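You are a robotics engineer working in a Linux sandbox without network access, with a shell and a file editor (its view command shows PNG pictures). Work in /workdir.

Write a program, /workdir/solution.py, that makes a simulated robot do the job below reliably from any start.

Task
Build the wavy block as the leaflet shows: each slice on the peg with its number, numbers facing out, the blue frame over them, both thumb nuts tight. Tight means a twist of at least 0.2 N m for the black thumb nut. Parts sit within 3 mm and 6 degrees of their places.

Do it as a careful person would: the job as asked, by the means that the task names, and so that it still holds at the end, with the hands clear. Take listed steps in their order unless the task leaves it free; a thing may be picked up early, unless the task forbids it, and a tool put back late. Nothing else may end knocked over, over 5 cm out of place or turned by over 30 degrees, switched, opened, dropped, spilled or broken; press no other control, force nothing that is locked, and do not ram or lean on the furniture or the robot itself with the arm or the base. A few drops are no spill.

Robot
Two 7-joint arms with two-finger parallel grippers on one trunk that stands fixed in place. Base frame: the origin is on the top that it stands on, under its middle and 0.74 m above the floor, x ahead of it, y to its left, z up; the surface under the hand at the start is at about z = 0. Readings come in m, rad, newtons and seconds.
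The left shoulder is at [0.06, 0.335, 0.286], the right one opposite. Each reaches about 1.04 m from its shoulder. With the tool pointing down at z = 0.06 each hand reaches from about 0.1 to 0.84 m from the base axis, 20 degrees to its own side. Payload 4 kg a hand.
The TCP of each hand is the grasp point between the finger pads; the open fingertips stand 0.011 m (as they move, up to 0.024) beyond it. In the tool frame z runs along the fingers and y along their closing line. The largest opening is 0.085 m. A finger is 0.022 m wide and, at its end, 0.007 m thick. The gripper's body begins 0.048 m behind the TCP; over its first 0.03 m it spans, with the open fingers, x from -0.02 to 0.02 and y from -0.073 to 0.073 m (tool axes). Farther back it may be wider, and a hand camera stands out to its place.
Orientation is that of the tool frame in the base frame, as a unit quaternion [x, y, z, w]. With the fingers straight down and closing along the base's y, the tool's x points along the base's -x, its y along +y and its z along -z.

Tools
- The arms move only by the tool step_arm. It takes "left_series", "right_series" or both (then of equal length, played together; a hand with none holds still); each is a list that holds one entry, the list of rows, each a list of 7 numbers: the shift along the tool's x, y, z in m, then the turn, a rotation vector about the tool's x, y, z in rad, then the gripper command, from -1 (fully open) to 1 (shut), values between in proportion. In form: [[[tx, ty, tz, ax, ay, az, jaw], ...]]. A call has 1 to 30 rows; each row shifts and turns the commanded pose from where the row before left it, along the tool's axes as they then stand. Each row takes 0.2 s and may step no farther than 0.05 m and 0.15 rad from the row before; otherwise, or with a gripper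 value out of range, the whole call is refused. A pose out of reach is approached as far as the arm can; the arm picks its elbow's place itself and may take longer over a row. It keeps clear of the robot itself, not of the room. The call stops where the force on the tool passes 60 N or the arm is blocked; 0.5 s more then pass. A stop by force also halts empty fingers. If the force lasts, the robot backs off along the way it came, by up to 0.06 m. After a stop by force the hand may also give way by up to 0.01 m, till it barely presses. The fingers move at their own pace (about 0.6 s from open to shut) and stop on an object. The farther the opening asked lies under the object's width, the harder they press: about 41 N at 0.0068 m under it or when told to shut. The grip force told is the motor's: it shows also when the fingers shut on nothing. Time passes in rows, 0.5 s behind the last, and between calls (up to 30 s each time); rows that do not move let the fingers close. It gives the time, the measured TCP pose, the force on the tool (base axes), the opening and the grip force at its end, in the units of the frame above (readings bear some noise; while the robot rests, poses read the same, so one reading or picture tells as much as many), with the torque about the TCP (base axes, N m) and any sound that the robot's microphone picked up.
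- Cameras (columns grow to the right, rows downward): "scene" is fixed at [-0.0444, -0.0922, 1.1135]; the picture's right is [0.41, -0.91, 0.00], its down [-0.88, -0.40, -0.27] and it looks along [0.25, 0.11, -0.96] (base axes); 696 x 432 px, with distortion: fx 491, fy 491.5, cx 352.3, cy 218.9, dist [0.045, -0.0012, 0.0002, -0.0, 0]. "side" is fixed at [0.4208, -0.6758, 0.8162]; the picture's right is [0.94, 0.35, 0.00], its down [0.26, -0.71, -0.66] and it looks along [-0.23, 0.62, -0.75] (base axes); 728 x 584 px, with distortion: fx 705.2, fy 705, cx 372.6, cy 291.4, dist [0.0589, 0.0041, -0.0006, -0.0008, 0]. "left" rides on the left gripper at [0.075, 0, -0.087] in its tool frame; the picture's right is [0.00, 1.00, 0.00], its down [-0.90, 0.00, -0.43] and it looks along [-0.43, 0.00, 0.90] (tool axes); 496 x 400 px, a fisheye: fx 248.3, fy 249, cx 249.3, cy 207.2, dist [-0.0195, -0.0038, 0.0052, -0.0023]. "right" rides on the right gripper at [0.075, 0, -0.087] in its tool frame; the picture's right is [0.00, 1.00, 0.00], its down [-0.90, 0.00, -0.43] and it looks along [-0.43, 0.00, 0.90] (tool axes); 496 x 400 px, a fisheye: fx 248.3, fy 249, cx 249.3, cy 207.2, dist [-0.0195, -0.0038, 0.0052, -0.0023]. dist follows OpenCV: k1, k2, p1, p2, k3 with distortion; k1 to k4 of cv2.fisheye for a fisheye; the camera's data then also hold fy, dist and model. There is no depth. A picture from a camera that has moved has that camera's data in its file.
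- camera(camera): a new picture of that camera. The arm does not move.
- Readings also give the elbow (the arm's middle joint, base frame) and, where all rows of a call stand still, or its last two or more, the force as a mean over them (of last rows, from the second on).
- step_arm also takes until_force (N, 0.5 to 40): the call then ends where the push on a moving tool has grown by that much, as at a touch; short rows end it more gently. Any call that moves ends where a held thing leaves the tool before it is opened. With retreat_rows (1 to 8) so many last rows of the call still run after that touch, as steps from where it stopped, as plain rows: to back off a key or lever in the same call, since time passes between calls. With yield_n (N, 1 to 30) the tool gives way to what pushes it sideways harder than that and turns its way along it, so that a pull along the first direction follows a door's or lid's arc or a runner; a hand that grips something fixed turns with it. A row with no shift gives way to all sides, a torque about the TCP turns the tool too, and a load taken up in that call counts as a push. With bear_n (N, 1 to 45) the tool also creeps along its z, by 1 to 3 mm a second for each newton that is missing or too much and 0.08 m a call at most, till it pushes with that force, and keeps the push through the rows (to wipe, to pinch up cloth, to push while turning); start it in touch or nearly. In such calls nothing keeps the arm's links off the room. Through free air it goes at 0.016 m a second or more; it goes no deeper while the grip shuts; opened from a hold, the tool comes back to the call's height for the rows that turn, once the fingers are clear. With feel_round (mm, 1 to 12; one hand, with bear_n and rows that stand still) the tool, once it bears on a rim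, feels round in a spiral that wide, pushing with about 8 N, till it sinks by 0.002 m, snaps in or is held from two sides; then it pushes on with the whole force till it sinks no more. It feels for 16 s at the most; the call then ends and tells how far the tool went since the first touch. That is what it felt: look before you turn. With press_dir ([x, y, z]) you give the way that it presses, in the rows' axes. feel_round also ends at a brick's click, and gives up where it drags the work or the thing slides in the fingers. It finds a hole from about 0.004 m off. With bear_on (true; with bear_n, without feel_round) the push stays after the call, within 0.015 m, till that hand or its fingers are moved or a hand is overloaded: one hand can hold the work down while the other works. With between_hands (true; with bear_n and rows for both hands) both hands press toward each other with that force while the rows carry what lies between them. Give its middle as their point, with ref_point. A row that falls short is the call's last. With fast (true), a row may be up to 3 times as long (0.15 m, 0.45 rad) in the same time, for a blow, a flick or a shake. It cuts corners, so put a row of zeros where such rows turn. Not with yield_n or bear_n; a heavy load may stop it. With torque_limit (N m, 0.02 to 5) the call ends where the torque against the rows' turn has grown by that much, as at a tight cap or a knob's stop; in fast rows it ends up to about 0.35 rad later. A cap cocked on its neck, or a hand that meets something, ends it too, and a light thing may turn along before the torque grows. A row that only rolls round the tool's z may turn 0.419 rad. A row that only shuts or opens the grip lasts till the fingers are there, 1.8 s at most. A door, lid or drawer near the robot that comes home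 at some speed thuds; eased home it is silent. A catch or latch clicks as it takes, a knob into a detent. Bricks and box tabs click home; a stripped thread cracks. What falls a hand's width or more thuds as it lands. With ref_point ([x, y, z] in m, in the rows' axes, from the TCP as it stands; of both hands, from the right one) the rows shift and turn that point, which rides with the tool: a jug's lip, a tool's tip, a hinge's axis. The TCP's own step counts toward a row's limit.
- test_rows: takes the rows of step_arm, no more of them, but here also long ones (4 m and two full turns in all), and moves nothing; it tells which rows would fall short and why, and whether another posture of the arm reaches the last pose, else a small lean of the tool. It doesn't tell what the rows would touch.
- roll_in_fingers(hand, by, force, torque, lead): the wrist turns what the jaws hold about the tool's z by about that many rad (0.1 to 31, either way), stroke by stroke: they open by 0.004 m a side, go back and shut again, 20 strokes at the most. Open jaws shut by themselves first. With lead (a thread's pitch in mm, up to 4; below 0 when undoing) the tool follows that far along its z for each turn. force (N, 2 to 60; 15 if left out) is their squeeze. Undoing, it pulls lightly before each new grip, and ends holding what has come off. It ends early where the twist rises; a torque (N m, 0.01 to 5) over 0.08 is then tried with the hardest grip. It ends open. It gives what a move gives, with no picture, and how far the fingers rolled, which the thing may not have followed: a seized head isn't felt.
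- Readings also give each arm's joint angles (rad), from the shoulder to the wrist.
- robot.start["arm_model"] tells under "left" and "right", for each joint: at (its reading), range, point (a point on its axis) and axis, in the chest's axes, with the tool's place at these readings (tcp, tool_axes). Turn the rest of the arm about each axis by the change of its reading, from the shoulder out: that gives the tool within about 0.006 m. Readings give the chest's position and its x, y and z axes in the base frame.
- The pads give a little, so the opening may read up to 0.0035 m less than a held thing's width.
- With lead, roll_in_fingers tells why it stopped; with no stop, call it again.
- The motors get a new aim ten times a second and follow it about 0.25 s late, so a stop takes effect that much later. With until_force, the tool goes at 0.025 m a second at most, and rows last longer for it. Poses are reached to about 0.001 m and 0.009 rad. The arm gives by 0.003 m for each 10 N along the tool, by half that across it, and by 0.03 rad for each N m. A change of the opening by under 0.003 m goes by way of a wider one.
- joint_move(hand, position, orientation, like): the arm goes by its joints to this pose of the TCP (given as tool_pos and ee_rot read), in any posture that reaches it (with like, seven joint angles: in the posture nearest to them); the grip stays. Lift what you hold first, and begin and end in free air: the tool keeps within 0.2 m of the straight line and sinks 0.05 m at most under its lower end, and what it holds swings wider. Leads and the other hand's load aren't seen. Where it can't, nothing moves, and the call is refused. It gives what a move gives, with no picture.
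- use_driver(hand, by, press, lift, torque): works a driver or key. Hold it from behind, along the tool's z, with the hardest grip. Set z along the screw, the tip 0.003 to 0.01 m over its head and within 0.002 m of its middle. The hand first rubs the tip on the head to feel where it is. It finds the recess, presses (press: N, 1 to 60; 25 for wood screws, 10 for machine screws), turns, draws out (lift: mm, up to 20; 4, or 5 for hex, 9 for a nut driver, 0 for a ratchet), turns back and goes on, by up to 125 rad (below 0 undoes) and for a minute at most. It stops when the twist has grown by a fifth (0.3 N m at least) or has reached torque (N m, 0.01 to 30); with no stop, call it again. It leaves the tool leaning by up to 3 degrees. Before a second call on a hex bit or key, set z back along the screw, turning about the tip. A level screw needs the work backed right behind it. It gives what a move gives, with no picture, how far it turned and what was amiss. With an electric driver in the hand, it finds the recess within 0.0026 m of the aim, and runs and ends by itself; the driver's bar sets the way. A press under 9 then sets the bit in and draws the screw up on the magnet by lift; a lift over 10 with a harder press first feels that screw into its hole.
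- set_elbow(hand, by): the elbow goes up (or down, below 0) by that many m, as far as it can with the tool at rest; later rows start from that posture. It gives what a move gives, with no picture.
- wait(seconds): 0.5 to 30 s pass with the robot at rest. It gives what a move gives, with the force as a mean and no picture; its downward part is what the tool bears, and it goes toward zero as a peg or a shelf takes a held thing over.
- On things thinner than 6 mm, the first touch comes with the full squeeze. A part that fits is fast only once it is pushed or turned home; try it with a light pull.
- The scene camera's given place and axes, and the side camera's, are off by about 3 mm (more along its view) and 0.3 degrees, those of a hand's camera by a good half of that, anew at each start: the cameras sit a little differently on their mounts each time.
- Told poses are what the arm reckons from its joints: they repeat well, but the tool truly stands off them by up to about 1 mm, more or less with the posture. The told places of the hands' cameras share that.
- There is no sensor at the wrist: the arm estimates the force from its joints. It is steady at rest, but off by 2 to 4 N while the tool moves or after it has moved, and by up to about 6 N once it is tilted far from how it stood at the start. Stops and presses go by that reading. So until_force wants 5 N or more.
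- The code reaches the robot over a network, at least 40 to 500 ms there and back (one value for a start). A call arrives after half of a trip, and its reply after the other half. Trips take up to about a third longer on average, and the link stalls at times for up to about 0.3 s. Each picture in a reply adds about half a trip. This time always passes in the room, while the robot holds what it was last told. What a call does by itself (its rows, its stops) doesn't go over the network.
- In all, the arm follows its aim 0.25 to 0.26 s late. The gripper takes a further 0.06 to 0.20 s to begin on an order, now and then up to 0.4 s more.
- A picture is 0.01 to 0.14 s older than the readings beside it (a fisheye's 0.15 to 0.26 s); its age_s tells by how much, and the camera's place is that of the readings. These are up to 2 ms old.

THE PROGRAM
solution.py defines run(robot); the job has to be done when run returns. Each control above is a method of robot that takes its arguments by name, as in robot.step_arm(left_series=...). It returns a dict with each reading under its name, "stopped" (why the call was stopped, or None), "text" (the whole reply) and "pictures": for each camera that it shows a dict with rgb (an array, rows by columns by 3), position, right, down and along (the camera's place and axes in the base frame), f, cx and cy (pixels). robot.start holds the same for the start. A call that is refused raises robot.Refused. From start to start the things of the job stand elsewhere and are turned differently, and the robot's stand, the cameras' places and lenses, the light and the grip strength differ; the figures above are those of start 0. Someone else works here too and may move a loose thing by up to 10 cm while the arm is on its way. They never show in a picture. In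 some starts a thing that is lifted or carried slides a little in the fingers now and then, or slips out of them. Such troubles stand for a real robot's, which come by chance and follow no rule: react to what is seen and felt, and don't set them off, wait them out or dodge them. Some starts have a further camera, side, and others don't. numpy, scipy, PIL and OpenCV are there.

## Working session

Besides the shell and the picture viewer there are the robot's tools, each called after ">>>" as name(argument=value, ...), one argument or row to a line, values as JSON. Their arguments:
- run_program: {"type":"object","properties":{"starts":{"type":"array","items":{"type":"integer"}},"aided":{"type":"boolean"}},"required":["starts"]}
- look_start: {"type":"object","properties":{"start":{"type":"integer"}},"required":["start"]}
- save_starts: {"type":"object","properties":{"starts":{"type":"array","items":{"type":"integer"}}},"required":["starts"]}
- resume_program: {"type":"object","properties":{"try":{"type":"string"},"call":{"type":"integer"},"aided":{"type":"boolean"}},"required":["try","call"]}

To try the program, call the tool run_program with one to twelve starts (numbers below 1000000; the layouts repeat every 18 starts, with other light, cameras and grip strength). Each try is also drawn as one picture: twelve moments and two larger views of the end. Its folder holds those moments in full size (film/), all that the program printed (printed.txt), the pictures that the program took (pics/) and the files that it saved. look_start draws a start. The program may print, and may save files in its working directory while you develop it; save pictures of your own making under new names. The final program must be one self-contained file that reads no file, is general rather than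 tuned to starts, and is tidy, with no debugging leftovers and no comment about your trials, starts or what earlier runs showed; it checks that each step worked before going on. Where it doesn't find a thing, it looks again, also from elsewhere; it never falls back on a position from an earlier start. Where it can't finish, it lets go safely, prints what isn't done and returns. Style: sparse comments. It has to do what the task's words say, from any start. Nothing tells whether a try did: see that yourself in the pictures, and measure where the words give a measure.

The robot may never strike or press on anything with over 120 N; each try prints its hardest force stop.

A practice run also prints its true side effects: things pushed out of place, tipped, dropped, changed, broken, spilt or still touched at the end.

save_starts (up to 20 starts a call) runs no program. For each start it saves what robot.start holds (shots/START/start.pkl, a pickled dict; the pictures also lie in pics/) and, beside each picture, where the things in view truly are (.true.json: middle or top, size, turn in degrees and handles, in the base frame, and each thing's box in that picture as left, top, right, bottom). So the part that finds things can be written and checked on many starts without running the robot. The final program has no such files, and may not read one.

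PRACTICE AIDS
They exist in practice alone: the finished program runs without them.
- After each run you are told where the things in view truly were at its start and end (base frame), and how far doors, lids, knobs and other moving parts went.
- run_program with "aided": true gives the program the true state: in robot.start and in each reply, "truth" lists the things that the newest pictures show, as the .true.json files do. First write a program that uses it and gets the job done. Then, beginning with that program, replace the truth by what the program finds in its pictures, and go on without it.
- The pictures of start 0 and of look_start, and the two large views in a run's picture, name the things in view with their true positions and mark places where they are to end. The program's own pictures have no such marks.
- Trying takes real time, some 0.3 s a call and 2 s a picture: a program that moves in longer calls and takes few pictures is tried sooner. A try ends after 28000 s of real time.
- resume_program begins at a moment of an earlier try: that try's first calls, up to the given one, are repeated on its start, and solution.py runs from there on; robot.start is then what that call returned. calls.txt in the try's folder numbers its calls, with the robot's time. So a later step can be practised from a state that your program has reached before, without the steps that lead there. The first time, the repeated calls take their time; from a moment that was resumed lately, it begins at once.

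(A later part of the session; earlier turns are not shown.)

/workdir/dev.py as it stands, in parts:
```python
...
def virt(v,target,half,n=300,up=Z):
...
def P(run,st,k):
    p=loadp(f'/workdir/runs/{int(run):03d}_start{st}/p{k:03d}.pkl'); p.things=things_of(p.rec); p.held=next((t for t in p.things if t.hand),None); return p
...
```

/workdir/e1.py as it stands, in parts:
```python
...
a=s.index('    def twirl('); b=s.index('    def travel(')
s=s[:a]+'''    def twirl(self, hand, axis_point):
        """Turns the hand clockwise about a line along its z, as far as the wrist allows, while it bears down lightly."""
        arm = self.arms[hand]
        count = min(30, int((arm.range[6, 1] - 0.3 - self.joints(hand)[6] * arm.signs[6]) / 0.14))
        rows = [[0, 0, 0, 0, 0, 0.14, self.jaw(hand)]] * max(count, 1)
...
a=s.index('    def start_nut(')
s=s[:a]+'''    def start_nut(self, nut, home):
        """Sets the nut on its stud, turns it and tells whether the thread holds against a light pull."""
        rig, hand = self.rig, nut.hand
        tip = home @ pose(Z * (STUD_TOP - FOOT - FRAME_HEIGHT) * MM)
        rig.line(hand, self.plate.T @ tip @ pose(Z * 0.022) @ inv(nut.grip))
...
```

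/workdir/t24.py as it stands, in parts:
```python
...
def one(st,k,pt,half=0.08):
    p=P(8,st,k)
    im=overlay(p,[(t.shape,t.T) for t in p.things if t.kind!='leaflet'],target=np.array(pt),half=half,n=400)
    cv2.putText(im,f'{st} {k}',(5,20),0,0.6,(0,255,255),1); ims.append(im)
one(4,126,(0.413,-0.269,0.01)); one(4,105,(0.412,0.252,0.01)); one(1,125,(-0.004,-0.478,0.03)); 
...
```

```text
truly, at the start (base frame, m): block slice middle [0.324, -0.216, 0.026], turned -45.0 degrees; block slice middle [-0.039, 0.239, 0.022], turned 27.0 degrees; block slice middle [0.071, -0.109, 0.029], turned -141.0 degrees; block slice middle [0.19, 0.399, 0.034], turned -87.0 degrees; block slice middle [0.056, -0.194, 0.035], turned 68.0 degrees; block slice middle [0.17, -0.183, 0.034], turned -72.0 degrees; block slice middle [0.264, 0.528, 0.029], turned -26.0 degrees; block slice middle [0.193, 0.309, 0.027], turned 77.0 degrees; blue clamp frame middle [0.323, 0.053, 0.007], turned -90.0 degrees; black thumb nut middle [0.105, 0.034, 0.008], turned -78.0 degrees; black thumb nut middle [0.281, -0.349, 0.008], turned 37.0 degrees; filament spool middle [0.505, -0.41, 0.033], turned 90.0 degrees; leaflet middle [0.49, -0.024, 0.133], turned -90.0 degrees
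truly, at the end (base frame, m): block slice middle [0.19, 0.125, 0.037], turned -90.0 degrees; block slice middle [0.19, 0.106, 0.034], turned -90.0 degrees; block slice middle [0.19, 0.088, 0.04], turned -90.0 degrees; block slice middle [0.19, 0.069, 0.046], turned -90.0 degrees; block slice middle [0.19, 0.051, 0.047], turned -90.0 degrees; block slice middle [0.19, 0.032, 0.046], turned -90.0 degrees; block slice middle [0.19, 0.014, 0.041], turned -90.0 degrees; block slice middle [0.19, -0.005, 0.039], turned -90.0 degrees; blue clamp frame middle [0.19, 0.061, 0.027], turned -90.0 degrees; black thumb nut middle [0.19, -0.054, 0.042], turned -144.0 degrees; black thumb nut middle [0.19, 0.174, 0.041], turned 143.0 degrees; leaflet middle [0.49, -0.024, 0.133], turned -90.0 degrees
2  
   picture p116 right (#347) cpu=56
     hole [-1.8 -0.2  0. ] contrast 0.87
     plate [-0.2 -0.1 0.3 | -0.0 0.0 -0.0] support 0.85
   #348 813.0 step_arm right {'until_force': 8} p=[0.1881, -0.0541, 0.0811] F=[-0.8, -0.7, 1.9] w=0.0252 q7=1.972  
   picture p117 right (#349) cpu=56
     hole [ 0.  -0.2  0. ] contrast 0.89
     plate [-0.4 -0.1 0.4 | -0.0 0.0 0.0] support 0.85
   #350 814.4 step_arm right {'until_force': 8} p=[0.1882, -0.054, 0.0751] F=[-0.6, -0.5, 2.1] w=0.0252 q7=1.96  
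   #351 816.3 step_arm right {'until_force': 6} p=[0.1895, -0.0541, 0.0649] F=[2.0, -3.0, 5.2] w=0.0252 q7=1.951  
   #352 824.3 step_arm right {'bear_n': 5, 'torque_limit': 0.3} p=[0.1902, -0.0544, 0.0643] F=[-4.3, -0.1, 4.3] w=0.0252 q7=-1.189  
   #353 826.0 step_arm right {'until_force': 7} p=[0.1902, -0.0544, 0.0643] F=[-3.9, 0.7, 0.9] w=0.0252 q7=-1.189 stopped in row 5 (right hand): TOUCH's line, as far along as the tool got 
   #354 827.1 step_arm right  p=[0.1911, -0.0543, 0.0638] F=[-1.1, -1.0, 0.9] w=0.034 q7=-1.194  
   #355 828.0 step_arm right {'until_force': 10} p=[0.1903, -0.0531, 0.0638] F=[-0.7, -1.1, 0.7] w=0.034 q7=-1.199  
   #356 899.8 roll_in_fingers right {'by': 31, 'force': 20, 'torque': 0.4, 'lead': 1.0} p=[0.1902, -0.0538, 0.0614] F=[0.2, -1.3, 0.8] w=0.0379 q7=-2.025  {'fingers rolled': 16.232, 'strokes': 6}
   #357 900.7 step_arm right {'until_force': 10} p=[0.1896, -0.0528, 0.064] F=[0.3, -0.7, 0.5] w=0.0379 q7=-2.033  
   #358 975.6 roll_in_fingers right {'by': 31, 'force': 20, 'torque': 0.4, 'lead': 1.0} p=[0.1901, -0.0539, 0.0616] F=[-0.7, -1.0, 0.7] w=0.0389 q7=-0.84 it turns too hard, or the strokes slip, at about 0.23 N m {'fingers rolled': 10.472, 'strokes': 7}
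   #359 976.5 step_arm right {'until_force': 10} p=[0.1895, -0.0529, 0.0638] F=[-0.1, -0.8, 0.4] w=0.0389 q7=-0.829  
   #360 1013.0 roll_in_fingers right {'by': 31, 'force': 20, 'torque': 0.4, 'lead': 1.0} p=[0.1907, -0.0542, 0.0636] F=[0.0, -0.6, 0.3] w=0.0391 q7=-1.1 the twist at the wrist rose to the torque asked for {'fingers rolled': 3.002, 'strokes': 5}
   picture p118 right (#361) cpu=56
     plate [-0.1 0.6 0.2 | -0.0 -0.0 -0.0] support 0.73
NUT HEIGHT 1.5
   #362 1014.7 step_arm right  p=[0.1904, -0.0549, 0.1542] F=[-1.0, 0.3, -0.2] w=0.0391 q7=-1.218  
   #363 1015.6 step_arm left  p=[0.2276, 0.756, 0.3469] F=[-0.4, 0.3, -0.7] w=0.0396 q7=2.255  
   #364 1016.9 step_arm right  p=[0.1904, -0.0539, 0.22] F=[-1.0, -1.6, -0.1] w=0.0391 q7=-1.281  
the block is built

start 27: the program ran to its end; ended at 1287 s after 376 calls; force stops 0; side effects: none; picture: runs/011_start27/film.png
truly, at the start (base frame, m): block slice middle [0.322, -0.174, 0.026], turned 85.0 degrees; block slice middle [0.144, 0.244, 0.022], turned 152.0 degrees; block slice middle [0.1, -0.097, 0.029], turned -30.0 degrees; block slice middle [0.46, 0.333, 0.034], turned -78.0 degrees; block slice middle [0.411, -0.198, 0.035], turned 90.0 degrees; block slice middle [0.162, -0.19, 0.034], turned -74.0 degrees; block slice middle [0.298, 0.384, 0.029], turned -161.0 degrees; block slice middle [0.329, 0.502, 0.027], turned -73.0 degrees; blue clamp frame middle [0.445, 0.031, 0.007], turned -95.0 degrees; black thumb nut middle [0.335, 0.284, 0.008], turned -84.0 degrees; black thumb nut middle [0.267, -0.317, 0.008], turned 78.0 degrees; leaflet middle [0.627, 0.102, 0.133], turned -88.0 degrees; filament spool middle [0.605, -0.41, 0.033], turned 90.0 degrees
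truly, at the end (base frame, m): block slice middle [0.29, 0.125, 0.038], turned -89.0 degrees; block slice middle [0.29, 0.107, 0.034], turned -90.0 degrees; block slice middle [0.29, 0.088, 0.041], turned -91.0 degrees; block slice middle [0.29, 0.07, 0.046], turned -90.0 degrees; block slice middle [0.29, 0.051, 0.047], turned -90.0 degrees; block slice middle [0.29, 0.032, 0.046], turned -90.0 degrees; block slice middle [0.29, 0.013, 0.041], turned -89.0 degrees; block slice middle [0.29, -0.005, 0.039], turned -90.0 degrees; blue clamp frame middle [0.291, 0.06, 0.027], turned -90.0 degrees; black thumb nut middle [0.29, -0.054, 0.041], turned -150.0 degrees; black thumb nut middle [0.29, 0.174, 0.042], turned -16.0 degrees; leaflet middle [0.627, 0.102, 0.133], turned -88.0 degrees
.8, 0.6] w=0.038 q7=2.868  {'fingers rolled': 14.661, 'strokes': 6}
   #361 952.6 step_arm left {'until_force': 10} p=[0.2902, 0.1744, 0.063] F=[-0.7, 0.6, 0.3] w=0.038 q7=2.875  
   #362 1019.9 roll_in_fingers left {'by': 31, 'force': 20, 'torque': 0.4, 'lead': 1.0} p=[0.2892, 0.1757, 0.0614] F=[-1.5, -0.5, -0.3] w=0.0383 q7=2.545  {'fingers rolled': 12.165, 'strokes': 6}
   #363 1020.7 step_arm left {'until_force': 10} p=[0.2901, 0.1738, 0.0635] F=[-1.8, 0.0, 0.2] w=0.0383 q7=2.532  
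   #364 1059.9 roll_in_fingers left {'by': 31, 'force': 20, 'torque': 0.4, 'lead': 1.0} p=[0.2899, 0.1741, 0.0627] F=[-1.0, -0.1, -0.7] w=0.0383 q7=0.677 it turns too hard, or the strokes slip, at about 0.38 N m {'fingers rolled': 3.595, 'strokes': 4}
   #365 1060.7 step_arm left {'until_force': 10} p=[0.2899, 0.1738, 0.064] F=[-1.6, -0.1, -1.6] w=0.0383 q7=0.698  
   #366 1127.2 roll_in_fingers left {'by': 31, 'force': 20, 'torque': 0.4, 'lead': 1.0} p=[0.2897, 0.1729, 0.0688] F=[-1.5, 0.3, 1.2] w=0.0389 q7=2.908  {'fingers rolled': 12.235, 'strokes': 7}
   #367 1128.3 step_arm left {'until_force': 10} p=[0.2904, 0.1742, 0.0634] F=[-1.6, -1.2, 1.0] w=0.0389 q7=2.902  
   #368 1196.1 roll_in_fingers left {'by': 31, 'force': 20, 'torque': 0.4, 'lead': 1.0} p=[0.2908, 0.1731, 0.068] F=[-1.1, -1.2, 2.6] w=0.0396 q7=2.892  {'fingers rolled': 12.566, 'strokes': 5}
   #369 1196.9 step_arm left {'until_force': 10} p=[0.2903, 0.1745, 0.064] F=[-2.5, -0.1, 1.9] w=0.0396 q7=2.892  
   #370 1252.4 roll_in_fingers left {'by': 31, 'force': 20, 'torque': 0.4, 'lead': 1.0} p=[0.2903, 0.1742, 0.067] F=[-2.2, 0.1, -1.0] w=0.0389 q7=1.3 it turns too hard, or the strokes slip, at about 0.38 N m {'fingers rolled': 7.295, 'strokes': 5}
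   #371 1253.3 step_arm left {'until_force': 10} p=[0.2903, 0.174, 0.0632] F=[-1.8, 0.2, 0.4] w=0.0389 q7=1.285  
   #372 1282.6 roll_in_fingers left {'by': 31, 'force': 20, 'torque': 0.4, 'lead': 1.0} p=[0.2897, 0.1737, 0.0646] F=[-0.6, -0.6, 0.7] w=0.0389 q7=0.918 the twist at the wrist rose to the torque asked for {'fingers rolled': 2.339, 'strokes': 4}
   picture p136 left (#373) cpu=87
     plate [-0.1 0.2 0.3 | 0.0 -0.0 0.0] support 0.95
NUT HEIGHT 1.0
   #374 1284.5 step_arm left  p=[0.2899, 0.1741, 0.1551] F=[-1.1, 0.6, 1.4] w=0.0389 q7=1.262  
   #375 1285.7 step_arm left  p=[0.2902, 0.1736, 0.2194] F=[-2.1, 0.8, -3.1] w=0.0389 q7=1.506  
   #376 1286.5 step_arm right  p=[0.1301, -0.5064, 0.3691] F=[1.0, 2.4, -0.1] w=0.0389 q7=-2.869  
the block is built

start 28: the program ran to its end; ended at 1350 s after 566 calls; force stops 0; side effects: none; picture: runs/011_start28/film.png
truly, at the start (base frame, m): block slice middle [0.316, -0.382, 0.026], turned 111.0 degrees; block slice middle [0.245, 0.198, 0.022], turned 150.0 degrees; block slice middle [0.406, -0.397, 0.029], turned 175.0 degrees; block slice middle [0.362, 0.254, 0.034], turned -69.0 degrees; block slice middle [0.24, -0.486, 0.035], turned 79.0 degrees; block slice middle [0.179, -0.311, 0.034], turned -70.0 degrees; block slice middle [0.076, -0.112, 0.029], turned -106.0 degrees; block slice middle [0.144, 0.202, 0.027], turned 173.0 degrees; blue clamp frame middle [0.375, -0.149, 0.007], turned -96.0 degrees; black thumb nut middle [0.422, 0.161, 0.008], turned -43.0 degrees; black thumb nut middle [0.244, -0.327, 0.008], turned 171.0 degrees; leaflet middle [0.552, -0.109, 0.133], turned -93.0 degrees; filament spool middle [0.555, -0.56, 0.033], turned 90.0 degrees
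truly, at the end (base frame, m): 

   #545 1303.7 step_arm right {'until_force': 10} p=[0.3825, 0.0358, 0.027] F=[-1.3, -0.2, -1.9] w=0.0452 q7=-0.838  
   picture p161 right (#546) cpu=55
     follow nut(0.383,0.035,-0) moved [0.8 -0.1 -0.1 | -0.0 -0.0 0.0] there=True support 0.47
   #547 1305.6 step_arm right  p=[0.3825, 0.0358, 0.0275] F=[-1.2, -0.8, -1.7] w=0.0252 q7=-0.838  
   #548 1307.4 step_arm right  p=[0.3825, 0.0353, 0.1175] F=[-1.1, 0.3, -0.5] w=0.0252 q7=-0.84  
   #549 1316.7 joint_move right  p=[0.2391, 0.0239, 0.15] F=[0.4, -0.2, -2.2] w=0.0252 q7=2.03  
   #550 1317.9 step_arm right  p=[0.2392, 0.0239, 0.0899] F=[0.7, -0.1, -1.8] w=0.0252 q7=2.014  
   picture p162 right (#551) cpu=55
     hole [-2.  -0.2  0. ] contrast 2.15
     plate [0.2 0.1 0.3 | -0.0 -0.0 -0.0] support 0.84
   #552 1319.6 step_arm right {'until_force': 8} p=[0.2392, 0.024, 0.0808] F=[0.5, 0.0, -1.4] w=0.0252 q7=2.037  
   picture p163 right (#553) cpu=55
     hole [0. 0. 0.] contrast 2.14
     plate [-0.0 -0.3 0.3 | -0.0 0.0 -0.1] support 0.85
   #554 1321.4 step_arm right {'until_force': 8} p=[0.2374, 0.0237, 0.0735] F=[1.1, -0.4, -0.6] w=0.0252 q7=2.026  
   #555 1323.4 step_arm right {'until_force': 6} p=[0.2378, 0.0237, 0.0632] F=[0.3, -0.1, -1.9] w=0.0252 q7=2.023  
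   #556 1330.5 step_arm right {'bear_n': 5, 'torque_limit': 0.3} p=[0.2408, 0.0232, 0.0632] F=[-0.4, -0.6, 5.3] w=0.0252 q7=-1.293  
   #557 1333.0 step_arm right {'until_force': 7} p=[0.2415, 0.0223, 0.0679] F=[0.2, 0.7, -2.5] w=0.0252 q7=-1.3  
giving up: the nut's thread did not catch
   #558 1336.2 step_arm right {'until_force': 15} p=[0.2405, 0.0223, 0.1297] F=[0.2, -0.7, -1.8] w=0.0252 q7=-1.428  
   #559 1339.0 joint_move right  p=[0.3478, -0.0223, 0.141] F=[-0.3, -0.2, -2.0] w=0.0252 q7=-1.157  
   #560 1341.4 joint_move right  p=[0.3825, -0.0243, 0.1176] F=[1.2, 0.1, 0.4] w=0.0252 q7=-0.75  
   picture p164 right (#561) cpu=56
   #562 1343.6 step_arm right  p=[0.3817, -0.0244, 0.0422] F=[-0.6, -0.9, -0.9] w=0.0252 q7=-0.75  
   #563 1344.6 step_arm right  p=[0.3822, -0.0238, 0.0351] F=[0.0, -0.8, -2.1] w=0.0252 q7=-0.75  
   #564 1346.7 step_arm right {'until_force': 6} p=[0.3821, -0.0239, 0.0273] F=[-1.1, 0.0, -1.1] w=0.0252 q7=-0.75 stopped in row 5 (right hand): TOUCH's line, as far along as the tool got 
   #565 1347.9 step_arm right  p=[0.3821, -0.0239, 0.0272] F=[-1.0, -0.1, -1.5] w=0.0392 q7=-0.75  
   #566 1349.5 step_arm right  p=[0.3817, -0.024, 0.1179] F=[0.3, 0.4, -0.6] w=0.0392 q7=-0.752  
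not done: a thumb nut

start 29: the program ran to its end; ended at 977 s after 295 calls; force stops 0; side effects: none; picture: runs/011_start29/film.png
truly, at the start (base frame, m): block slice middle [0.275, -0.31, 0.026], turned -52.0 degrees; block slice middle [0.151, -0.066, 0.022], turned 171.0 degrees; block slice middle [0.514, -0.296, 0.029], turned 121.0 degrees; block slice middle [0.344, 0.18, 0.034], turned -85.0 degrees; block slice middle [0.358, -0.263, 0.035], turned -56.0 degrees; block slice middle [0.188, -0.209, 0.034], turned -119.0 degrees; block slice middle [0.184, 0.17, 0.029], turned -103.0 degrees; block slice middle [0.395, 0.268, 0.027], turned -58.0 degrees; blue clamp frame middle [0.427, -0.04, 0.007], turned -91.0 degrees; black thumb nut middle [0.296, 0.326, 0.008], turned -82.0 degrees; black thumb nut middle [0.42, -0.327, 0.008], turned 29.0 degrees; leaflet middle [0.597, -0.024, 0.133], turned -93.0 degrees; filament spool middle [0.605, -0.51, 0.033], turned 90.0 degrees
truly, at the end (base frame, m): block slice middle [0.29, 0.025, 0.037], turned -90.0 degrees; block slice middle [0.29, 0.006, 0.034], turned -90.0 degrees; block slice middle [0.29, -0.012, 0.04], turned -90.0 degrees; block slice middle [0.29, -0.031, 0.046], turned -90.0 degrees; block slice middle [0.29, -0.049, 0.047], turned -90.0 degrees; block slice middle [0.29, -0.067, 0.046], turned -90.0 degrees; block slice middle [0.29, -0.086, 0.041], turned -90.0 degrees; block slice middle [0.29, -0.105, 0.039], turned -90.0 degrees; blue clamp frame middle [0.29, -0.04, 0.027], turned -90.0 degrees; black thumb nut middle [0.29, -0.154, 0.042], turned 151.0 degrees; black thumb nut middle [0.29, 0.074, 0.041], turned 43.0 degrees; leaflet middle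 [0.597, -0.024, 0.133], turned -93.0 degrees
   #279 661.4 step_arm right {'bear_n': 5, 'torque_limit': 0.3} p=[0.2903, -0.1541, 0.0665] F=[-3.7, -0.1, 4.9] w=0.0252 q7=-1.222  
   #280 663.0 step_arm right {'until_force': 7} p=[0.2903, -0.1541, 0.0665] F=[-2.3, 0.5, 1.1] w=0.0252 q7=-1.22 stopped in row 6 (right hand): TOUCH's line, as far along as the tool got 
   #281 664.0 step_arm right  p=[0.2908, -0.1539, 0.0666] F=[-0.8, 1.4, 1.5] w=0.0344 q7=-1.22  
   #282 664.7 step_arm right {'until_force': 10} p=[0.2895, -0.1527, 0.0648] F=[-1.5, 1.3, 0.8] w=0.0344 q7=-1.222  
   #283 726.1 roll_in_fingers right {'by': 31, 'force': 20, 'torque': 0.4, 'lead': 1.0} p=[0.29, -0.154, 0.0626] F=[-1.4, 0.1, 0.0] w=0.0383 q7=-3.047  {'fingers rolled': 14.486, 'strokes': 6}
   #284 727.0 step_arm right {'until_force': 10} p=[0.2895, -0.1533, 0.0639] F=[-1.1, 0.7, -0.6] w=0.0383 q7=-3.025  
   #285 793.9 roll_in_fingers right {'by': 31, 'force': 20, 'torque': 0.4, 'lead': 1.0} p=[0.2903, -0.1539, 0.062] F=[-2.0, 0.9, 0.8] w=0.0383 q7=-2.608  {'fingers rolled': 11.99, 'strokes': 6}
   #286 794.7 step_arm right {'until_force': 10} p=[0.2887, -0.1537, 0.0642] F=[-2.2, 0.8, 0.3] w=0.0383 q7=-2.618  
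   #287 870.5 roll_in_fingers right {'by': 31, 'force': 20, 'torque': 0.4, 'lead': 1.0} p=[0.2897, -0.1538, 0.0663] F=[-1.7, 0.2, -1.0] w=0.0392 q7=-3.053  {'fingers rolled': 13.09, 'strokes': 5}
   #288 871.3 step_arm right {'until_force': 10} p=[0.2894, -0.1525, 0.0641] F=[-1.0, 0.9, -0.3] w=0.0392 q7=-3.037  
   #289 928.9 roll_in_fingers right {'by': 31, 'force': 20, 'torque': 0.4, 'lead': 1.0} p=[0.2902, -0.1543, 0.0665] F=[-0.2, 1.4, -1.1] w=0.04 q7=-1.869 it turns too hard, or the strokes slip, at about 0.38 N m {'fingers rolled': 7.592, 'strokes': 5}
   #290 929.6 step_arm right {'until_force': 10} p=[0.2891, -0.152, 0.0645] F=[-0.1, 1.1, -1.6] w=0.04 q7=-1.869  
   #291 973.4 roll_in_fingers right {'by': 31, 'force': 20, 'torque': 0.4, 'lead': 1.0} p=[0.2898, -0.1534, 0.0667] F=[-1.9, -0.3, -0.8] w=0.0389 q7=-1.18 the twist at the wrist rose to the torque asked for {'fingers rolled': 4.643, 'strokes': 4}
   picture p097 right (#292) cpu=33
     plate [-0.1 0.1 -0.1 | 0.0 0.0 -0.0] support 0.64
NUT HEIGHT 1.0
   #293 975.0 step_arm right  p=[0.2902, -0.1537, 0.1571] F=[-0.6, 0.4, 0.1] w=0.0389 q7=-1.426  
   #294 975.8 step_arm left  p=[0.2774, 0.6022, 0.3235] F=[1.0, 0.1, 0.4] w=0.0661 q7=0.494  
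   #295 976.9 step_arm right  p=[0.2894, -0.1532, 0.2204] F=[-1.8, 1.0, -0.3] w=0.0389 q7=-1.552  
the block is built
```

```bash
cd /workdir; grep -n -E "trying again|planning anew|giving up|REFUSED|slipped|feel_round" runs/011_*/printed.txt | sed 's/runs.011_//; s/printed.txt://' | cut -c1-130 | awk '{k=$0; sub(/\/[0-9]+:/," ",k); sub(/#.*feel_round.*/,"feel",k); c[k]++} END{for(k in c) print c[k], k}' | sort -k2 ; grep -h "OTHER POSTURE" runs/011_*/printed.txt | sort | uniq -c | sort -rn | awk '{if ($6+0>0.05 || $6+0<-0.05) print}' | head -5 | cut -c1-160; sed -n 1,12p runs/011_start25/printed.txt | cut -c1-420
```

```text
2 start18    feel
1 start18 planning anew: the nut has moved
1 start20 trying again: the nut slipped out of the fingers
2 start21    REFUSED joint_move it found no way there; nothing moved
3 start23    REFUSED joint_move it found no way there; nothing moved
1 start24    feel
1 start25 giving up: slice 2 was not found
7 start25 trying again: slice 2 was not found
1 start26 planning anew: the nut has moved
2 start27    feel
3 start28    feel
1 start28 giving up: the nut's thread did not catch
1 start28 trying again: the nut slipped out of the fingers
7 start28 trying again: the nut's thread did not catch
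1 start28 trying again: the slice slipped out of the fingers
   picture p001 scene (#0) cpu=0
     see: new ['plate(0.289,0.157,-90)', 'leaflet(0.489,0.137,-87)', 'frame(0.422,0.158,-88)', 'slice4(0.305,0.497,-64)', 'slice8(0.445,0.477,-78)', 'slice6(0.388,-0.147,-64)', 'slice1(0.359,-0.053,-6)', 'slice3(0.125,-0.005,-140)', 'slice7(0.337,0.570,76)', 'slice5(0.137,-0.202,95)', 'nut(0.303,-0.223,0)', 'nut(0.322,0.419,0)'] gone [] missing ['slice']
   picture p002 left (#0) cpu=4
     see: new ['nut(0.151,0.519,-0)'] gone [] missing ['slice']
   picture p003 right (#0) cpu=6
   #1 11.1 joint_move left  p=[0.3098, 0.1585, 0.1316] F=[-0.2, 0.1, 2.2] w=0.0851 q7=2.534  
   picture p004 left (#2) cpu=7
   #3 18.3 joint_move left  p=[0.2898, 0.1783, 0.1309] F=[0.5, 0.5, -0.1] w=0.0851 q7=0.997  
   picture p005 left (#4) cpu=7
   #5 24.8 joint_move left  p=[0.2697, 0.1592, 0.1309] F=[0.4, 0.9, -0.8] w=0.0851 q7=-0.674  
   picture p006 left (#6) cpu=8
   #7 31.2 joint_move left  p=[0.2893, 0.1391, 0.1308] F=[-0.6, 0.8, 0.5] w=0.0851 q7=-2.244  
```

```bash
cd /workdir && awk '/PLAN nut/{f=1} f' runs/011_start28/printed.txt | grep -E "PLAN|hole|bear_n|until_force': [67]|HEIGHT|trying|roll" | cut -c1-175 | head -42
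```

```text
PLAN nut(0.423,0.161,-0) right ('fit', np.float64(2.6179938779914944), 0.0, 0.0) final=True goal=[0.2405 0.024 ] q=[0.933  0.8759 0.     1.1139 0.0008 1.1515 1.6847] -> [ 1.09
trying again: the nut slipped out of the fingers
PLAN nut(0.244,-0.328,0) left ('fit', np.float64(0.0), 0.0, 0.0) final=True goal=[ 0.2388 -0.2048] q=[ 1.2976  1.0889  0.      0.6535  0.0021  1.3987 -1.298 ] -> [ 1.2444  0.7
     hole [-0.4 -0.4  0. ] contrast 1.29
     hole [0. 0. 0.] contrast 1.19
   #333 703.1 step_arm left {'until_force': 6} p=[0.2402, -0.2042, 0.0677] F=[-0.1, 1.8, 1.9] w=0.0256 q7=-2.272 stopped in row 6 (left hand): TOUCH's line, as far along as th
   #334 710.2 step_arm left {'bear_n': 5, 'torque_limit': 0.3} p=[0.2397, -0.2041, 0.0661] F=[-2.2, 5.7, 5.2] w=0.0256 q7=1.335  
   #335 712.6 step_arm left {'until_force': 7} p=[0.2398, -0.204, 0.0661] F=[-2.7, 4.8, -0.3] w=0.0256 q7=1.339 stopped in row 8 (left hand): TOUCH's line, as far along as the
   #338 775.9 roll_in_fingers left {'by': 31, 'force': 20, 'torque': 0.4, 'lead': 1.0} p=[0.24, -0.2042, 0.0612] F=[-0.7, -0.2, -0.2] w=0.038 q7=2.88  {'fingers rolled': 14.13
   #340 847.7 roll_in_fingers left {'by': 31, 'force': 20, 'torque': 0.4, 'lead': 1.0} p=[0.2397, -0.2034, 0.0606] F=[-1.0, 1.4, 0.6] w=0.038 q7=2.709  {'fingers rolled': 15.5
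   #342 899.4 roll_in_fingers left {'by': 31, 'force': 20, 'torque': 0.4, 'lead': 1.0} p=[0.2402, -0.2042, 0.0615] F=[-1.0, 2.4, 1.5] w=0.0384 q7=0.672 the twist at the wrist 
NUT HEIGHT 1.0
PLAN nut(0.252,0.146,0) right ('fit', np.float64(0.0), 0.0, 0.0) final=True goal=[0.2405 0.024 ] q=[ 1.1858  0.6705  0.      1.5431  0.0008  0.9282 -1.1863] -> [ 1.0945  0.407
     hole [-2.6 -0.2  0. ] contrast 2.06
     hole [0. 0. 0.] contrast 2.16
   #366 948.8 step_arm right {'until_force': 6} p=[0.2374, 0.0239, 0.0629] F=[-1.3, 0.3, 0.2] w=0.0256 q7=2.019  
   #367 956.3 step_arm right {'bear_n': 5, 'torque_limit': 0.3} p=[0.2417, 0.0225, 0.0628] F=[-1.2, -0.9, 4.6] w=0.0256 q7=-1.286  
   #368 958.7 step_arm right {'until_force': 7} p=[0.2415, 0.022, 0.0679] F=[-0.4, -0.3, -0.6] w=0.0256 q7=-1.304  
trying again: the nut's thread did not catch
   #375 972.7 step_arm right {'until_force': 6} p=[0.3826, 0.0659, 0.0271] F=[0.8, -0.5, -0.5] w=0.0256 q7=-0.881 stopped in row 5 (right hand): TOUCH's line, as far along as 
PLAN nut(0.380,0.065,0) right ('fit', np.float64(0.0), 0.0, 0.0) final=True goal=[0.2393 0.0234] q=[ 0.8883  0.6619  0.      1.5606 -0.      0.9191 -0.8883] -> [ 1.0966  0.404
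     hole [-5.8 -0.4  0. ] contrast 2.38
     hole [0. 0. 0.] contrast 2.39
   #393 1002.7 step_arm right {'until_force': 6} p=[0.2341, 0.0244, 0.0635] F=[-0.8, -0.2, 1.2] w=0.0252 q7=2.005 stopped in row 6 (right hand): TOUCH's line, as far along as 
   #394 1009.9 step_arm right {'bear_n': 5, 'torque_limit': 0.3} p=[0.2436, 0.0204, 0.0633] F=[-0.3, 0.7, 6.1] w=0.0252 q7=-1.297  
   #395 1012.3 step_arm right {'until_force': 7} p=[0.2428, 0.0191, 0.0678] F=[-0.1, 0.5, -0.6] w=0.0252 q7=-1.306  
trying again: the nut's thread did not catch
   #402 1025.7 step_arm right {'until_force': 6} p=[0.3862, 0.0359, 0.0239] F=[-1.9, -1.2, 1.6] w=0.0252 q7=-0.841  
PLAN nut(0.380,0.035,0) right ('fit', np.float64(0.0), 0.0, 0.0) final=True goal=[0.2393 0.0234] q=[ 0.8493  0.6193  0.      1.6469 -0.      0.8754 -0.8493] -> [ 1.0966  0.404
     hole [-1.8 -0.2  0. ] contrast 2.25
     hole [0. 0. 0.] contrast 2.15
   #420 1055.2 step_arm right {'until_force': 6} p=[0.2388, 0.0244, 0.0635] F=[-0.1, 0.1, 0.5] w=0.0252 q7=2.019  
   #421 1062.8 step_arm right {'bear_n': 5, 'torque_limit': 0.3} p=[0.2411, 0.0232, 0.0634] F=[-3.0, -1.1, 4.7] w=0.0252 q7=-1.295  
   #422 1065.2 step_arm right {'until_force': 7} p=[0.2416, 0.0229, 0.0684] F=[0.0, -1.1, -1.6] w=0.0252 q7=-1.311  
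trying again: the nut's thread did not catch
   #429 1079.3 step_arm right {'until_force': 6} p=[0.3217, 0.1564, 0.0275] F=[0.5, -1.7, -0.2] w=0.0252 q7=-1.07 stopped in row 5 (right hand): TOUCH's line, as far along as 
PLAN nut(0.320,0.155,0) right ('fit', np.float64(0.0), 0.0, 0.0) final=True goal=[0.2393 0.0234] q=[ 1.0771  0.7442  0.      1.3914 -0.      1.0059 -1.0771] -> [ 1.0966  0.404
     hole [-1.8 -0.2  0. ] contrast 2.20
     hole [0. 0. 0.] contrast 2.23
   #447 1109.6 step_arm right {'until_force': 6} p=[0.2387, 0.0242, 0.0633] F=[0.4, -1.2, 1.2] w=0.0252 q7=2.028  
   #448 1116.8 step_arm right {'bear_n': 5, 'torque_limit': 0.3} p=[0.2407, 0.0235, 0.0632] F=[-2.5, 0.2, 6.4] w=0.0252 q7=-1.292  
   #449 1119.2 step_arm right {'until_force': 7} p=[0.2412, 0.0227, 0.0683] F=[0.8, -0.8, -2.0] w=0.0252 q7=-1.3  
```

```bash
cd /workdir && for s in 20 28; do grep -n "slipped" -B5 -A14 runs/011_start$s/printed.txt | cut -c1-215; echo; done
```

```text
434-   picture p093 right (#257) cpu=33
435-     follow nut(0.066,0.185,0) moved [0.9 -1.2 0.0 | -0.0 -0.0 0.0] there=True support 0.38
436-   #258 411.0 step_arm right  p=[0.0649, 0.1861, 0.0282] F=[0.2, -0.5, 0.4] w=0.0259 q7=-2.079  
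437-   #259 412.2 step_arm right  p=[0.0651, 0.1858, 0.1177] F=[-0.4, 0.1, -0.9] w=0.0259 q7=-2.077  
438-   #260 418.3 joint_move right  p=[0.1777, 0.1181, 0.1345] F=[-0.3, -1.1, -0.3] w=0.0 q7=-0.49 stopped (right hand): the held thing left the tool; the commanded pose is now the measured one {'heard': 'thud'}
439:trying again: the nut slipped out of the fingers
440-PLAN nut(0.140,-0.230,-0) left ('fit', np.float64(0.0), 0.0, 0.0) final=True goal=[ 0.291  -0.0528] q=[ 1.428   0.7749  0.      1.3278  0.0018  1.0393 -1.4289] -> [ 1.023   0.4957  0.      1.7411 -0.0042  0.9056
441-   #261 421.7 joint_move right  p=[0.385, -0.2064, 0.2826] F=[-0.4, 0.0, -0.2] w=0.0 q7=-0.475  
442-   #262 424.9 joint_move right  p=[0.2173, -0.4356, 0.3693] F=[-0.3, -0.1, -0.2] w=0.0 q7=-0.499  
443-   #263 425.9 step_arm left  p=[0.3452, 0.6876, 0.3467] F=[-0.2, 0.2, -0.2] w=0.0448 q7=0.599  
444-   #264 429.6 joint_move left  p=[0.5655, 0.1921, 0.2371] F=[-1.2, -0.3, 0.9] w=0.0448 q7=-0.422  
445-   #265 433.3 joint_move left  p=[0.1393, -0.2295, 0.1172] F=[-0.8, -0.3, -0.4] w=0.0448 q7=-1.429  
446-   picture p094 left (#266) cpu=34
447-     follow nut(0.140,-0.230,-0) moved [-0.1 -0.1 -0.0 | 0.0 -0.0 0.0] there=True support 0.65
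448-   #267 434.7 step_arm left  p=[0.1394, -0.2298, 0.0447] F=[-1.0, 0.7, 1.1] w=0.0448 q7=-1.429  
449-   picture p095 left (#268) cpu=34
450-     follow nut(0.139,-0.230,-0) moved [-0.6 -0.3 -0.1 | 0.0 -0.0 0.0] there=True support 0.55
451-   #269 436.2 step_arm left {'until_force': 10} p=[0.1394, -0.2298, 0.0264] F=[1.5, -0.2, 0.2] w=0.0448 q7=-1.428  
452-   picture p096 left (#270) cpu=34
453-     follow nut(0.139,-0.230,0) moved [-0.3 0.1 -0.2 | -0.0 -0.1 0.0] there=True support 0.55

80-   picture p024 right (#51) cpu=18
81-     follow slice2(0.245,0.197,149) moved [-0.7 -0.1 -0.0 | 0.0 0.1 -0.2] there=True doubt=-0.80 support 0.81
82-   #52 154.7 step_arm right  p=[0.2399, 0.1999, 0.0369] F=[0.2, 0.5, -0.5] w=0.052 q7=1.319  
83-   #53 156.1 step_arm right  p=[0.2398, 0.1991, 0.1266] F=[-0.8, -0.6, -1.8] w=0.052 q7=1.335  
84-   #54 162.2 joint_move right  p=[0.2557, 0.1031, 0.1371] F=[-0.6, -1.4, -1.9] w=0.0 q7=-0.244 stopped (right hand): the held thing left the tool; the commanded pose is now the measured one {'heard': 'thud'}
85:trying again: the slice slipped out of the fingers
86-   picture p025 scene (#55) cpu=18
87-   #56 167.2 joint_move right  p=[0.3928, -0.2264, 0.3242] F=[0.4, -0.4, -0.7] w=0.0 q7=-0.237  
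88-   #57 181.2 joint_move left  p=[0.2522, 0.0991, 0.17] F=[0.9, 1.2, 1.0] w=0.0852 q7=1.794  
89-   picture p026 left (#58) cpu=20
90-     see: new ['slice2(0.253,0.125,79)'] gone [] missing []
91-PLAN slice2(0.253,0.125,79) right ('fit', 0.0, 0.0, 0.0) final=True goal=[ 0.2391 -0.0442] q=[ 1.1687  0.628   0.      1.588  -0.0013  0.9223  0.2165] -> [ 0.9976  0.3102  0.      2.1202 -0.0032  0.7134 -2.568 ]
92-   #59 186.0 joint_move left  p=[0.5178, 0.3288, 0.3464] F=[-1.7, 0.4, -0.8] w=0.0852 q7=1.796  
93-   #60 187.7 step_arm right  p=[0.3929, -0.2259, 0.3239] F=[0.2, 1.0, -1.4] w=0.0748 q7=-0.239  
94-   #61 190.8 joint_move right  p=[0.2539, 0.1307, 0.1275] F=[0.2, -0.5, -1.1] w=0.0748 q7=0.194  
95-   picture p027 right (#62) cpu=21
96-     follow slice2(0.252,0.124,78) moved [-1.5 1.1 -0.3 | 0.0 0.1 -1.1] there=True doubt=-0.95 support 0.50
97-   #63 193.4 step_arm right  p=[0.2534, 0.129, 0.0673] F=[-0.6, 1.0, -1.1] w=0.0748 q7=0.18  
98-   picture p028 right (#64) cpu=21
99-     follow slice2(0.252,0.124,79) moved [-0.4 -0.1 -0.5 | 0.0 0.2 0.5] there=True doubt=-0.95 support 0.84
--
507-   picture p108 right (#310) cpu=39
508-     follow nut(0.420,0.161,-0) moved [-0.7 0.1 0.0 | 0.0 0.0 -0.0] there=True support 0.51
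509-   #311 659.8 step_arm right  p=[0.4206, 0.1607, 0.0278] F=[-0.2, 0.6, -0.3] w=0.0252 q7=1.649  
510-   #312 661.4 step_arm right  p=[0.4209, 0.1609, 0.1187] F=[0.0, -1.7, -0.4] w=0.0252 q7=1.66  
511-   #313 664.2 joint_move right  p=[0.2634, 0.0496, 0.1487] F=[-0.5, 0.0, -1.4] w=0.0 q7=2.002 stopped (right hand): the held thing left the tool; the commanded pose is now the measured one {'heard': 'thud'}
512:trying again: the nut slipped out of the fingers
513-PLAN nut(0.244,-0.328,0) left ('fit', np.float64(0.0), 0.0, 0.0) final=True goal=[ 0.2388 -0.2048] q=[ 1.2976  1.0889  0.      0.6535  0.0021  1.3987 -1.298 ] -> [ 1.2444  0.7339  0.      1.2936 -0.0034  1.1144 
514-   #314 669.5 joint_move right  p=[0.4603, -0.554, 0.2427] F=[-1.2, 1.1, -1.7] w=0.0 q7=1.998  
515-   #315 672.7 joint_move right  p=[0.1817, -0.7756, 0.2943] F=[-0.1, 1.0, -0.7] w=0.0 q7=2.016  
516-   #316 675.9 joint_move right  p=[-0.17, -0.726, 0.3466] F=[0.1, 0.6, -1.8] w=0.0 q7=1.997  
517-   #317 677.3 step_arm left  p=[0.1224, 0.3099, 0.4077] F=[-0.9, 1.6, 0.2] w=0.0452 q7=0.361  
518-   #318 680.7 joint_move left  p=[0.3487, 0.0306, 0.4] F=[-1.2, 3.5, 1.8] w=0.0452 q7=-0.475  
519-   #319 684.2 joint_move left  p=[0.2432, -0.3277, 0.1165] F=[-0.5, -0.2, -0.2] w=0.0452 q7=-1.29  
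520-   picture p109 left (#320) cpu=40
521-     follow nut(0.244,-0.328,0) moved [0.4 -0.1 0.0 | -0.0 -0.0 0.0] there=True support 0.65
522-   #321 686.7 step_arm left  p=[0.244, -0.3274, 0.0453] F=[0.4, 1.9, 1.0] w=0.0452 q7=-1.29  
523-   picture p110 left (#322) cpu=40
524-     follow nut(0.245,-0.327,0) moved [0.3 0.2 0.1 | -0.0 -0.0 0.0] there=True support 0.38
525-   #323 688.9 step_arm left {'until_force': 10} p=[0.2443, -0.3276, 0.0275] F=[-2.1, 0.1, 0.0] w=0.0452 q7=-1.29  
526-   picture p111 left (#324) cpu=40
```

```bash
cd /workdir && grep -n -E "PLAN nut|see: new|hole" runs/011_start20/printed.txt | cut -c1-110; grep -n -A4 "PLAN nut(0.252" runs/011_start28/printed.txt | cut -c1-100;  grep -n -B8 "PLAN nut(0.252" runs/011_start28/printed.txt | grep -E "picture|see" | cut -c1-100; grep -n -A12 "PLAN nut(0.252" runs/011_start28/printed.txt | grep -E "picture|follow" | cut -c1-100; cat > t26.py <<'E'
from dev import *
ims=[]
def one(st,k,pt,half=0.05,r=11):
    p=P(r,st,k); im=virt(p,np.array(pt),half,400)[0]
    cv2.putText(im,f'{st} {k}',(5,20),0,0.6,(0,255,255),1); ims.append(im)
one(28,25,(0.253,0.125,0.02),0.1); one(28,26,(0.253,0.125,0.02),0.1); one(25,2,(0.151,0.525,0.02),0.08); one(25,1,(0.151,0.525,0.02),0.08)
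for k in (116,117,118,119): one(28,k,(0.252,0.146,0.01) if k else 0,0.04)
cv2.imwrite('v/a.png',np.vstack([np.hstack(ims[:4]),np.hstack(ims[4:])]))
E
python3 t26.py
```

```text
2:     see: new ['plate(0.288,0.059,-90)', 'leaflet(0.503,0.089,-84)', 'frame(0.422,0.040,93)', 'slice7(0.322,
425:PLAN nut(0.066,0.186,-0) right ('fit', np.float64(5.759586531581287), 0.0, 0.0) final=True goal=[ 0.291  -
440:PLAN nut(0.140,-0.230,-0) left ('fit', np.float64(0.0), 0.0, 0.0) final=True goal=[ 0.291  -0.0528] q=[ 1.
459:     hole [ 0.2 -0.2  0. ] contrast 1.09
463:     hole [0.  0.2 0. ] contrast 1.03
481:     see: new ['nut(0.151,0.140,-0)'] gone [] missing []
482:PLAN nut(0.151,0.140,-0) right ('fit', np.float64(1.5707963267948966), 0.0, 0.0) final=True goal=[0.2901 0
501:     hole [-0.2 -1.8  0. ] contrast 0.79
505:     hole [0. 0. 0.] contrast 0.91
560:PLAN nut(0.252,0.146,0) right ('fit', np.float64(0.0), 0.0, 0.0) final=True goal=[0.2405 0.024 ]
561-   #350 920.4 joint_move left  p=[0.4979, 0.4648, 0.3466] F=[-0.6, 2.2, 1.8] w=0.0384 q7=0.707  
562-   #351 921.8 step_arm right  p=[0.2633, 0.0494, 0.1697] F=[-0.2, 1.3, -1.9] w=0.0456 q7=-1.18  
563-   #352 923.4 joint_move right  p=[0.2516, 0.1465, 0.1175] F=[-0.9, -0.5, -1.6] w=0.0456 q7=-1.1
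564-   picture p117 right (#353) cpu=42
554-   picture p115 scene (#345) cpu=41
558-   picture p116 right (#349) cpu=42
559-     see: new ['nut(0.252,0.146,0)'] gone [] missing []
564-   picture p117 right (#353) cpu=42
565-     follow nut(0.252,0.148,0) moved [-0.3 1.7 0.0 | -0.0 -0.0 -0.0] there=True support 0.56
567-   picture p118 right (#355) cpu=43
568-     follow nut(0.253,0.148,0) moved [1.6 0.0 0.0 | -0.0 0.0 0.0] there=True support 0.46
570-   picture p119 right (#357) cpu=43
571-     follow nut(0.253,0.147,0) moved [0.2 -0.1 -0.1 | 0.0 -0.0 -0.0] there=True support 0.47
```

View /workdir/v/a.png

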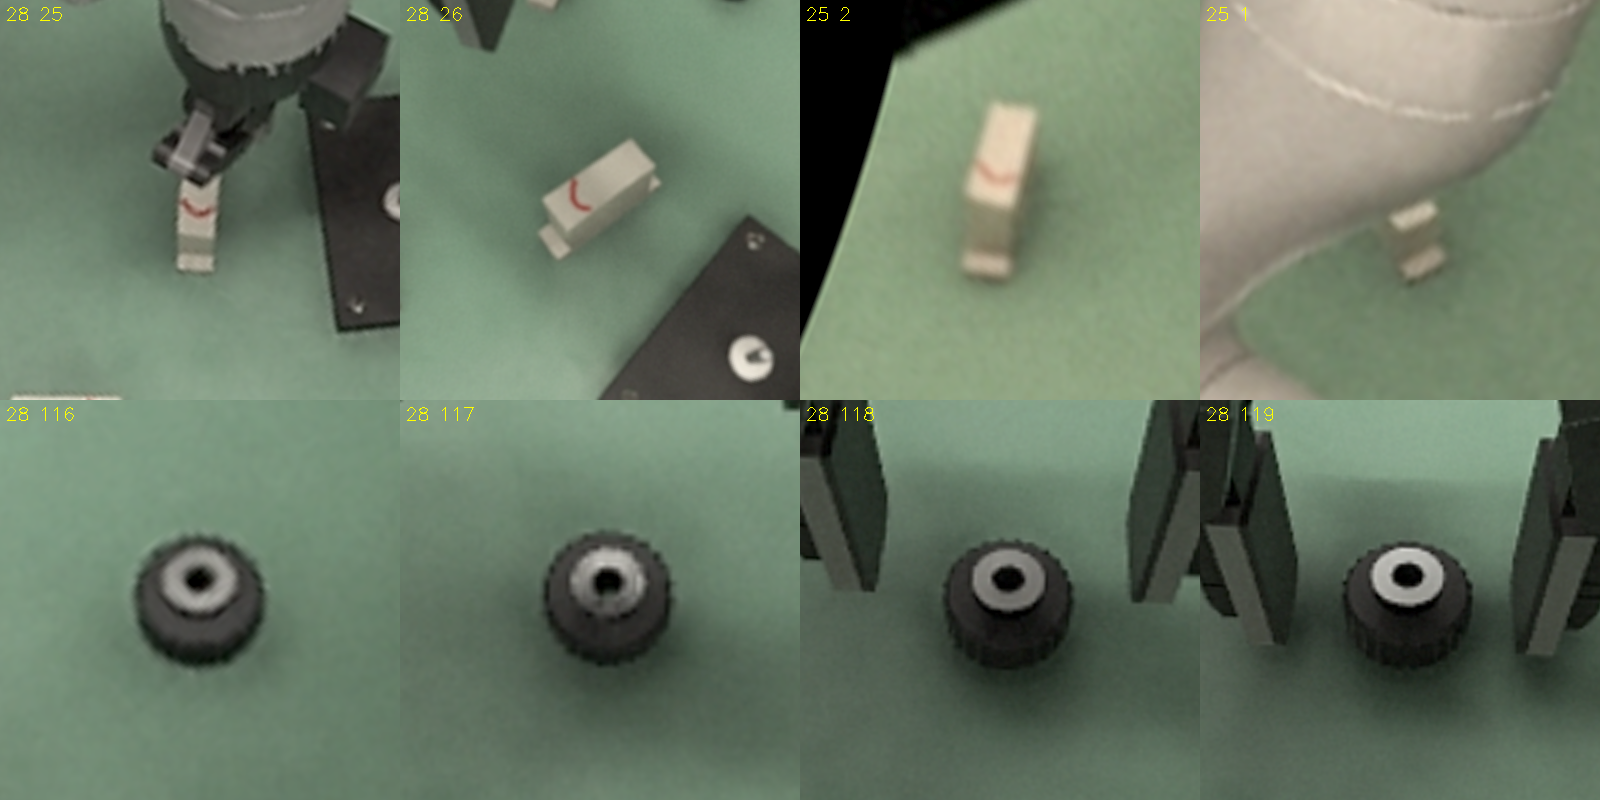

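```bash
cd /workdir; ls; wc -l src/*; cat build.sh
```

```text
ba1.pkl
ba1.py
ba2.pkl
ba2.py
build.sh
dev.py
e1.py
e2.py
ed.py
exp1.py
exp2.py
exp3.py
exp3m.py
exp_lib.py
ident.pkl
lib0.py
mont.py
o1.txt
o2.txt
old
pics
runs
shots
solution.py
src
src_bak1
src_bak2
st1.py
start0
t1.py
t10.py
t11.py
t12.py
t13.py
t13.txt
t14.py
t15.py
t16.py
t17.py
t18.py
t19.py
t2.py
t20.py
t21.py
t22.py
t23.py
t24.py
t25.py
t26.py
t3.py
t4.py
t5.py
t6.py
t7.py
t8.py
t9.py
v
  139 src/a_core.py
  133 src/b_arm.py
  156 src/c_shapes.py
  205 src/d_fit.py
  105 src/e_find.py
  199 src/f_scene.py
  274 src/g_rig.py
  139 src/h_plan.py
  383 src/i_job.py
   80 src/z_debug.py
 1813 total
#!/bin/bash
# build.sh [final] | build.sh dev | build.sh exp file
cd /workdir
python3 - "$@" <<'PY'
import sys,glob
a=sys.argv[1:]
fs=sorted(glob.glob('src/[a-y]_*.py'))
if a[0] in('dev','exp'): fs+=['src/z_debug.py']
if a[0]=='exp': fs+=a[1:]
open('solution.py','w').write('\n\n'.join(open(f).read().rstrip('\n')+'\n' for f in fs))
PY
python3 -c "exec(open('solution.py').read())" && wc -l solution.py
```

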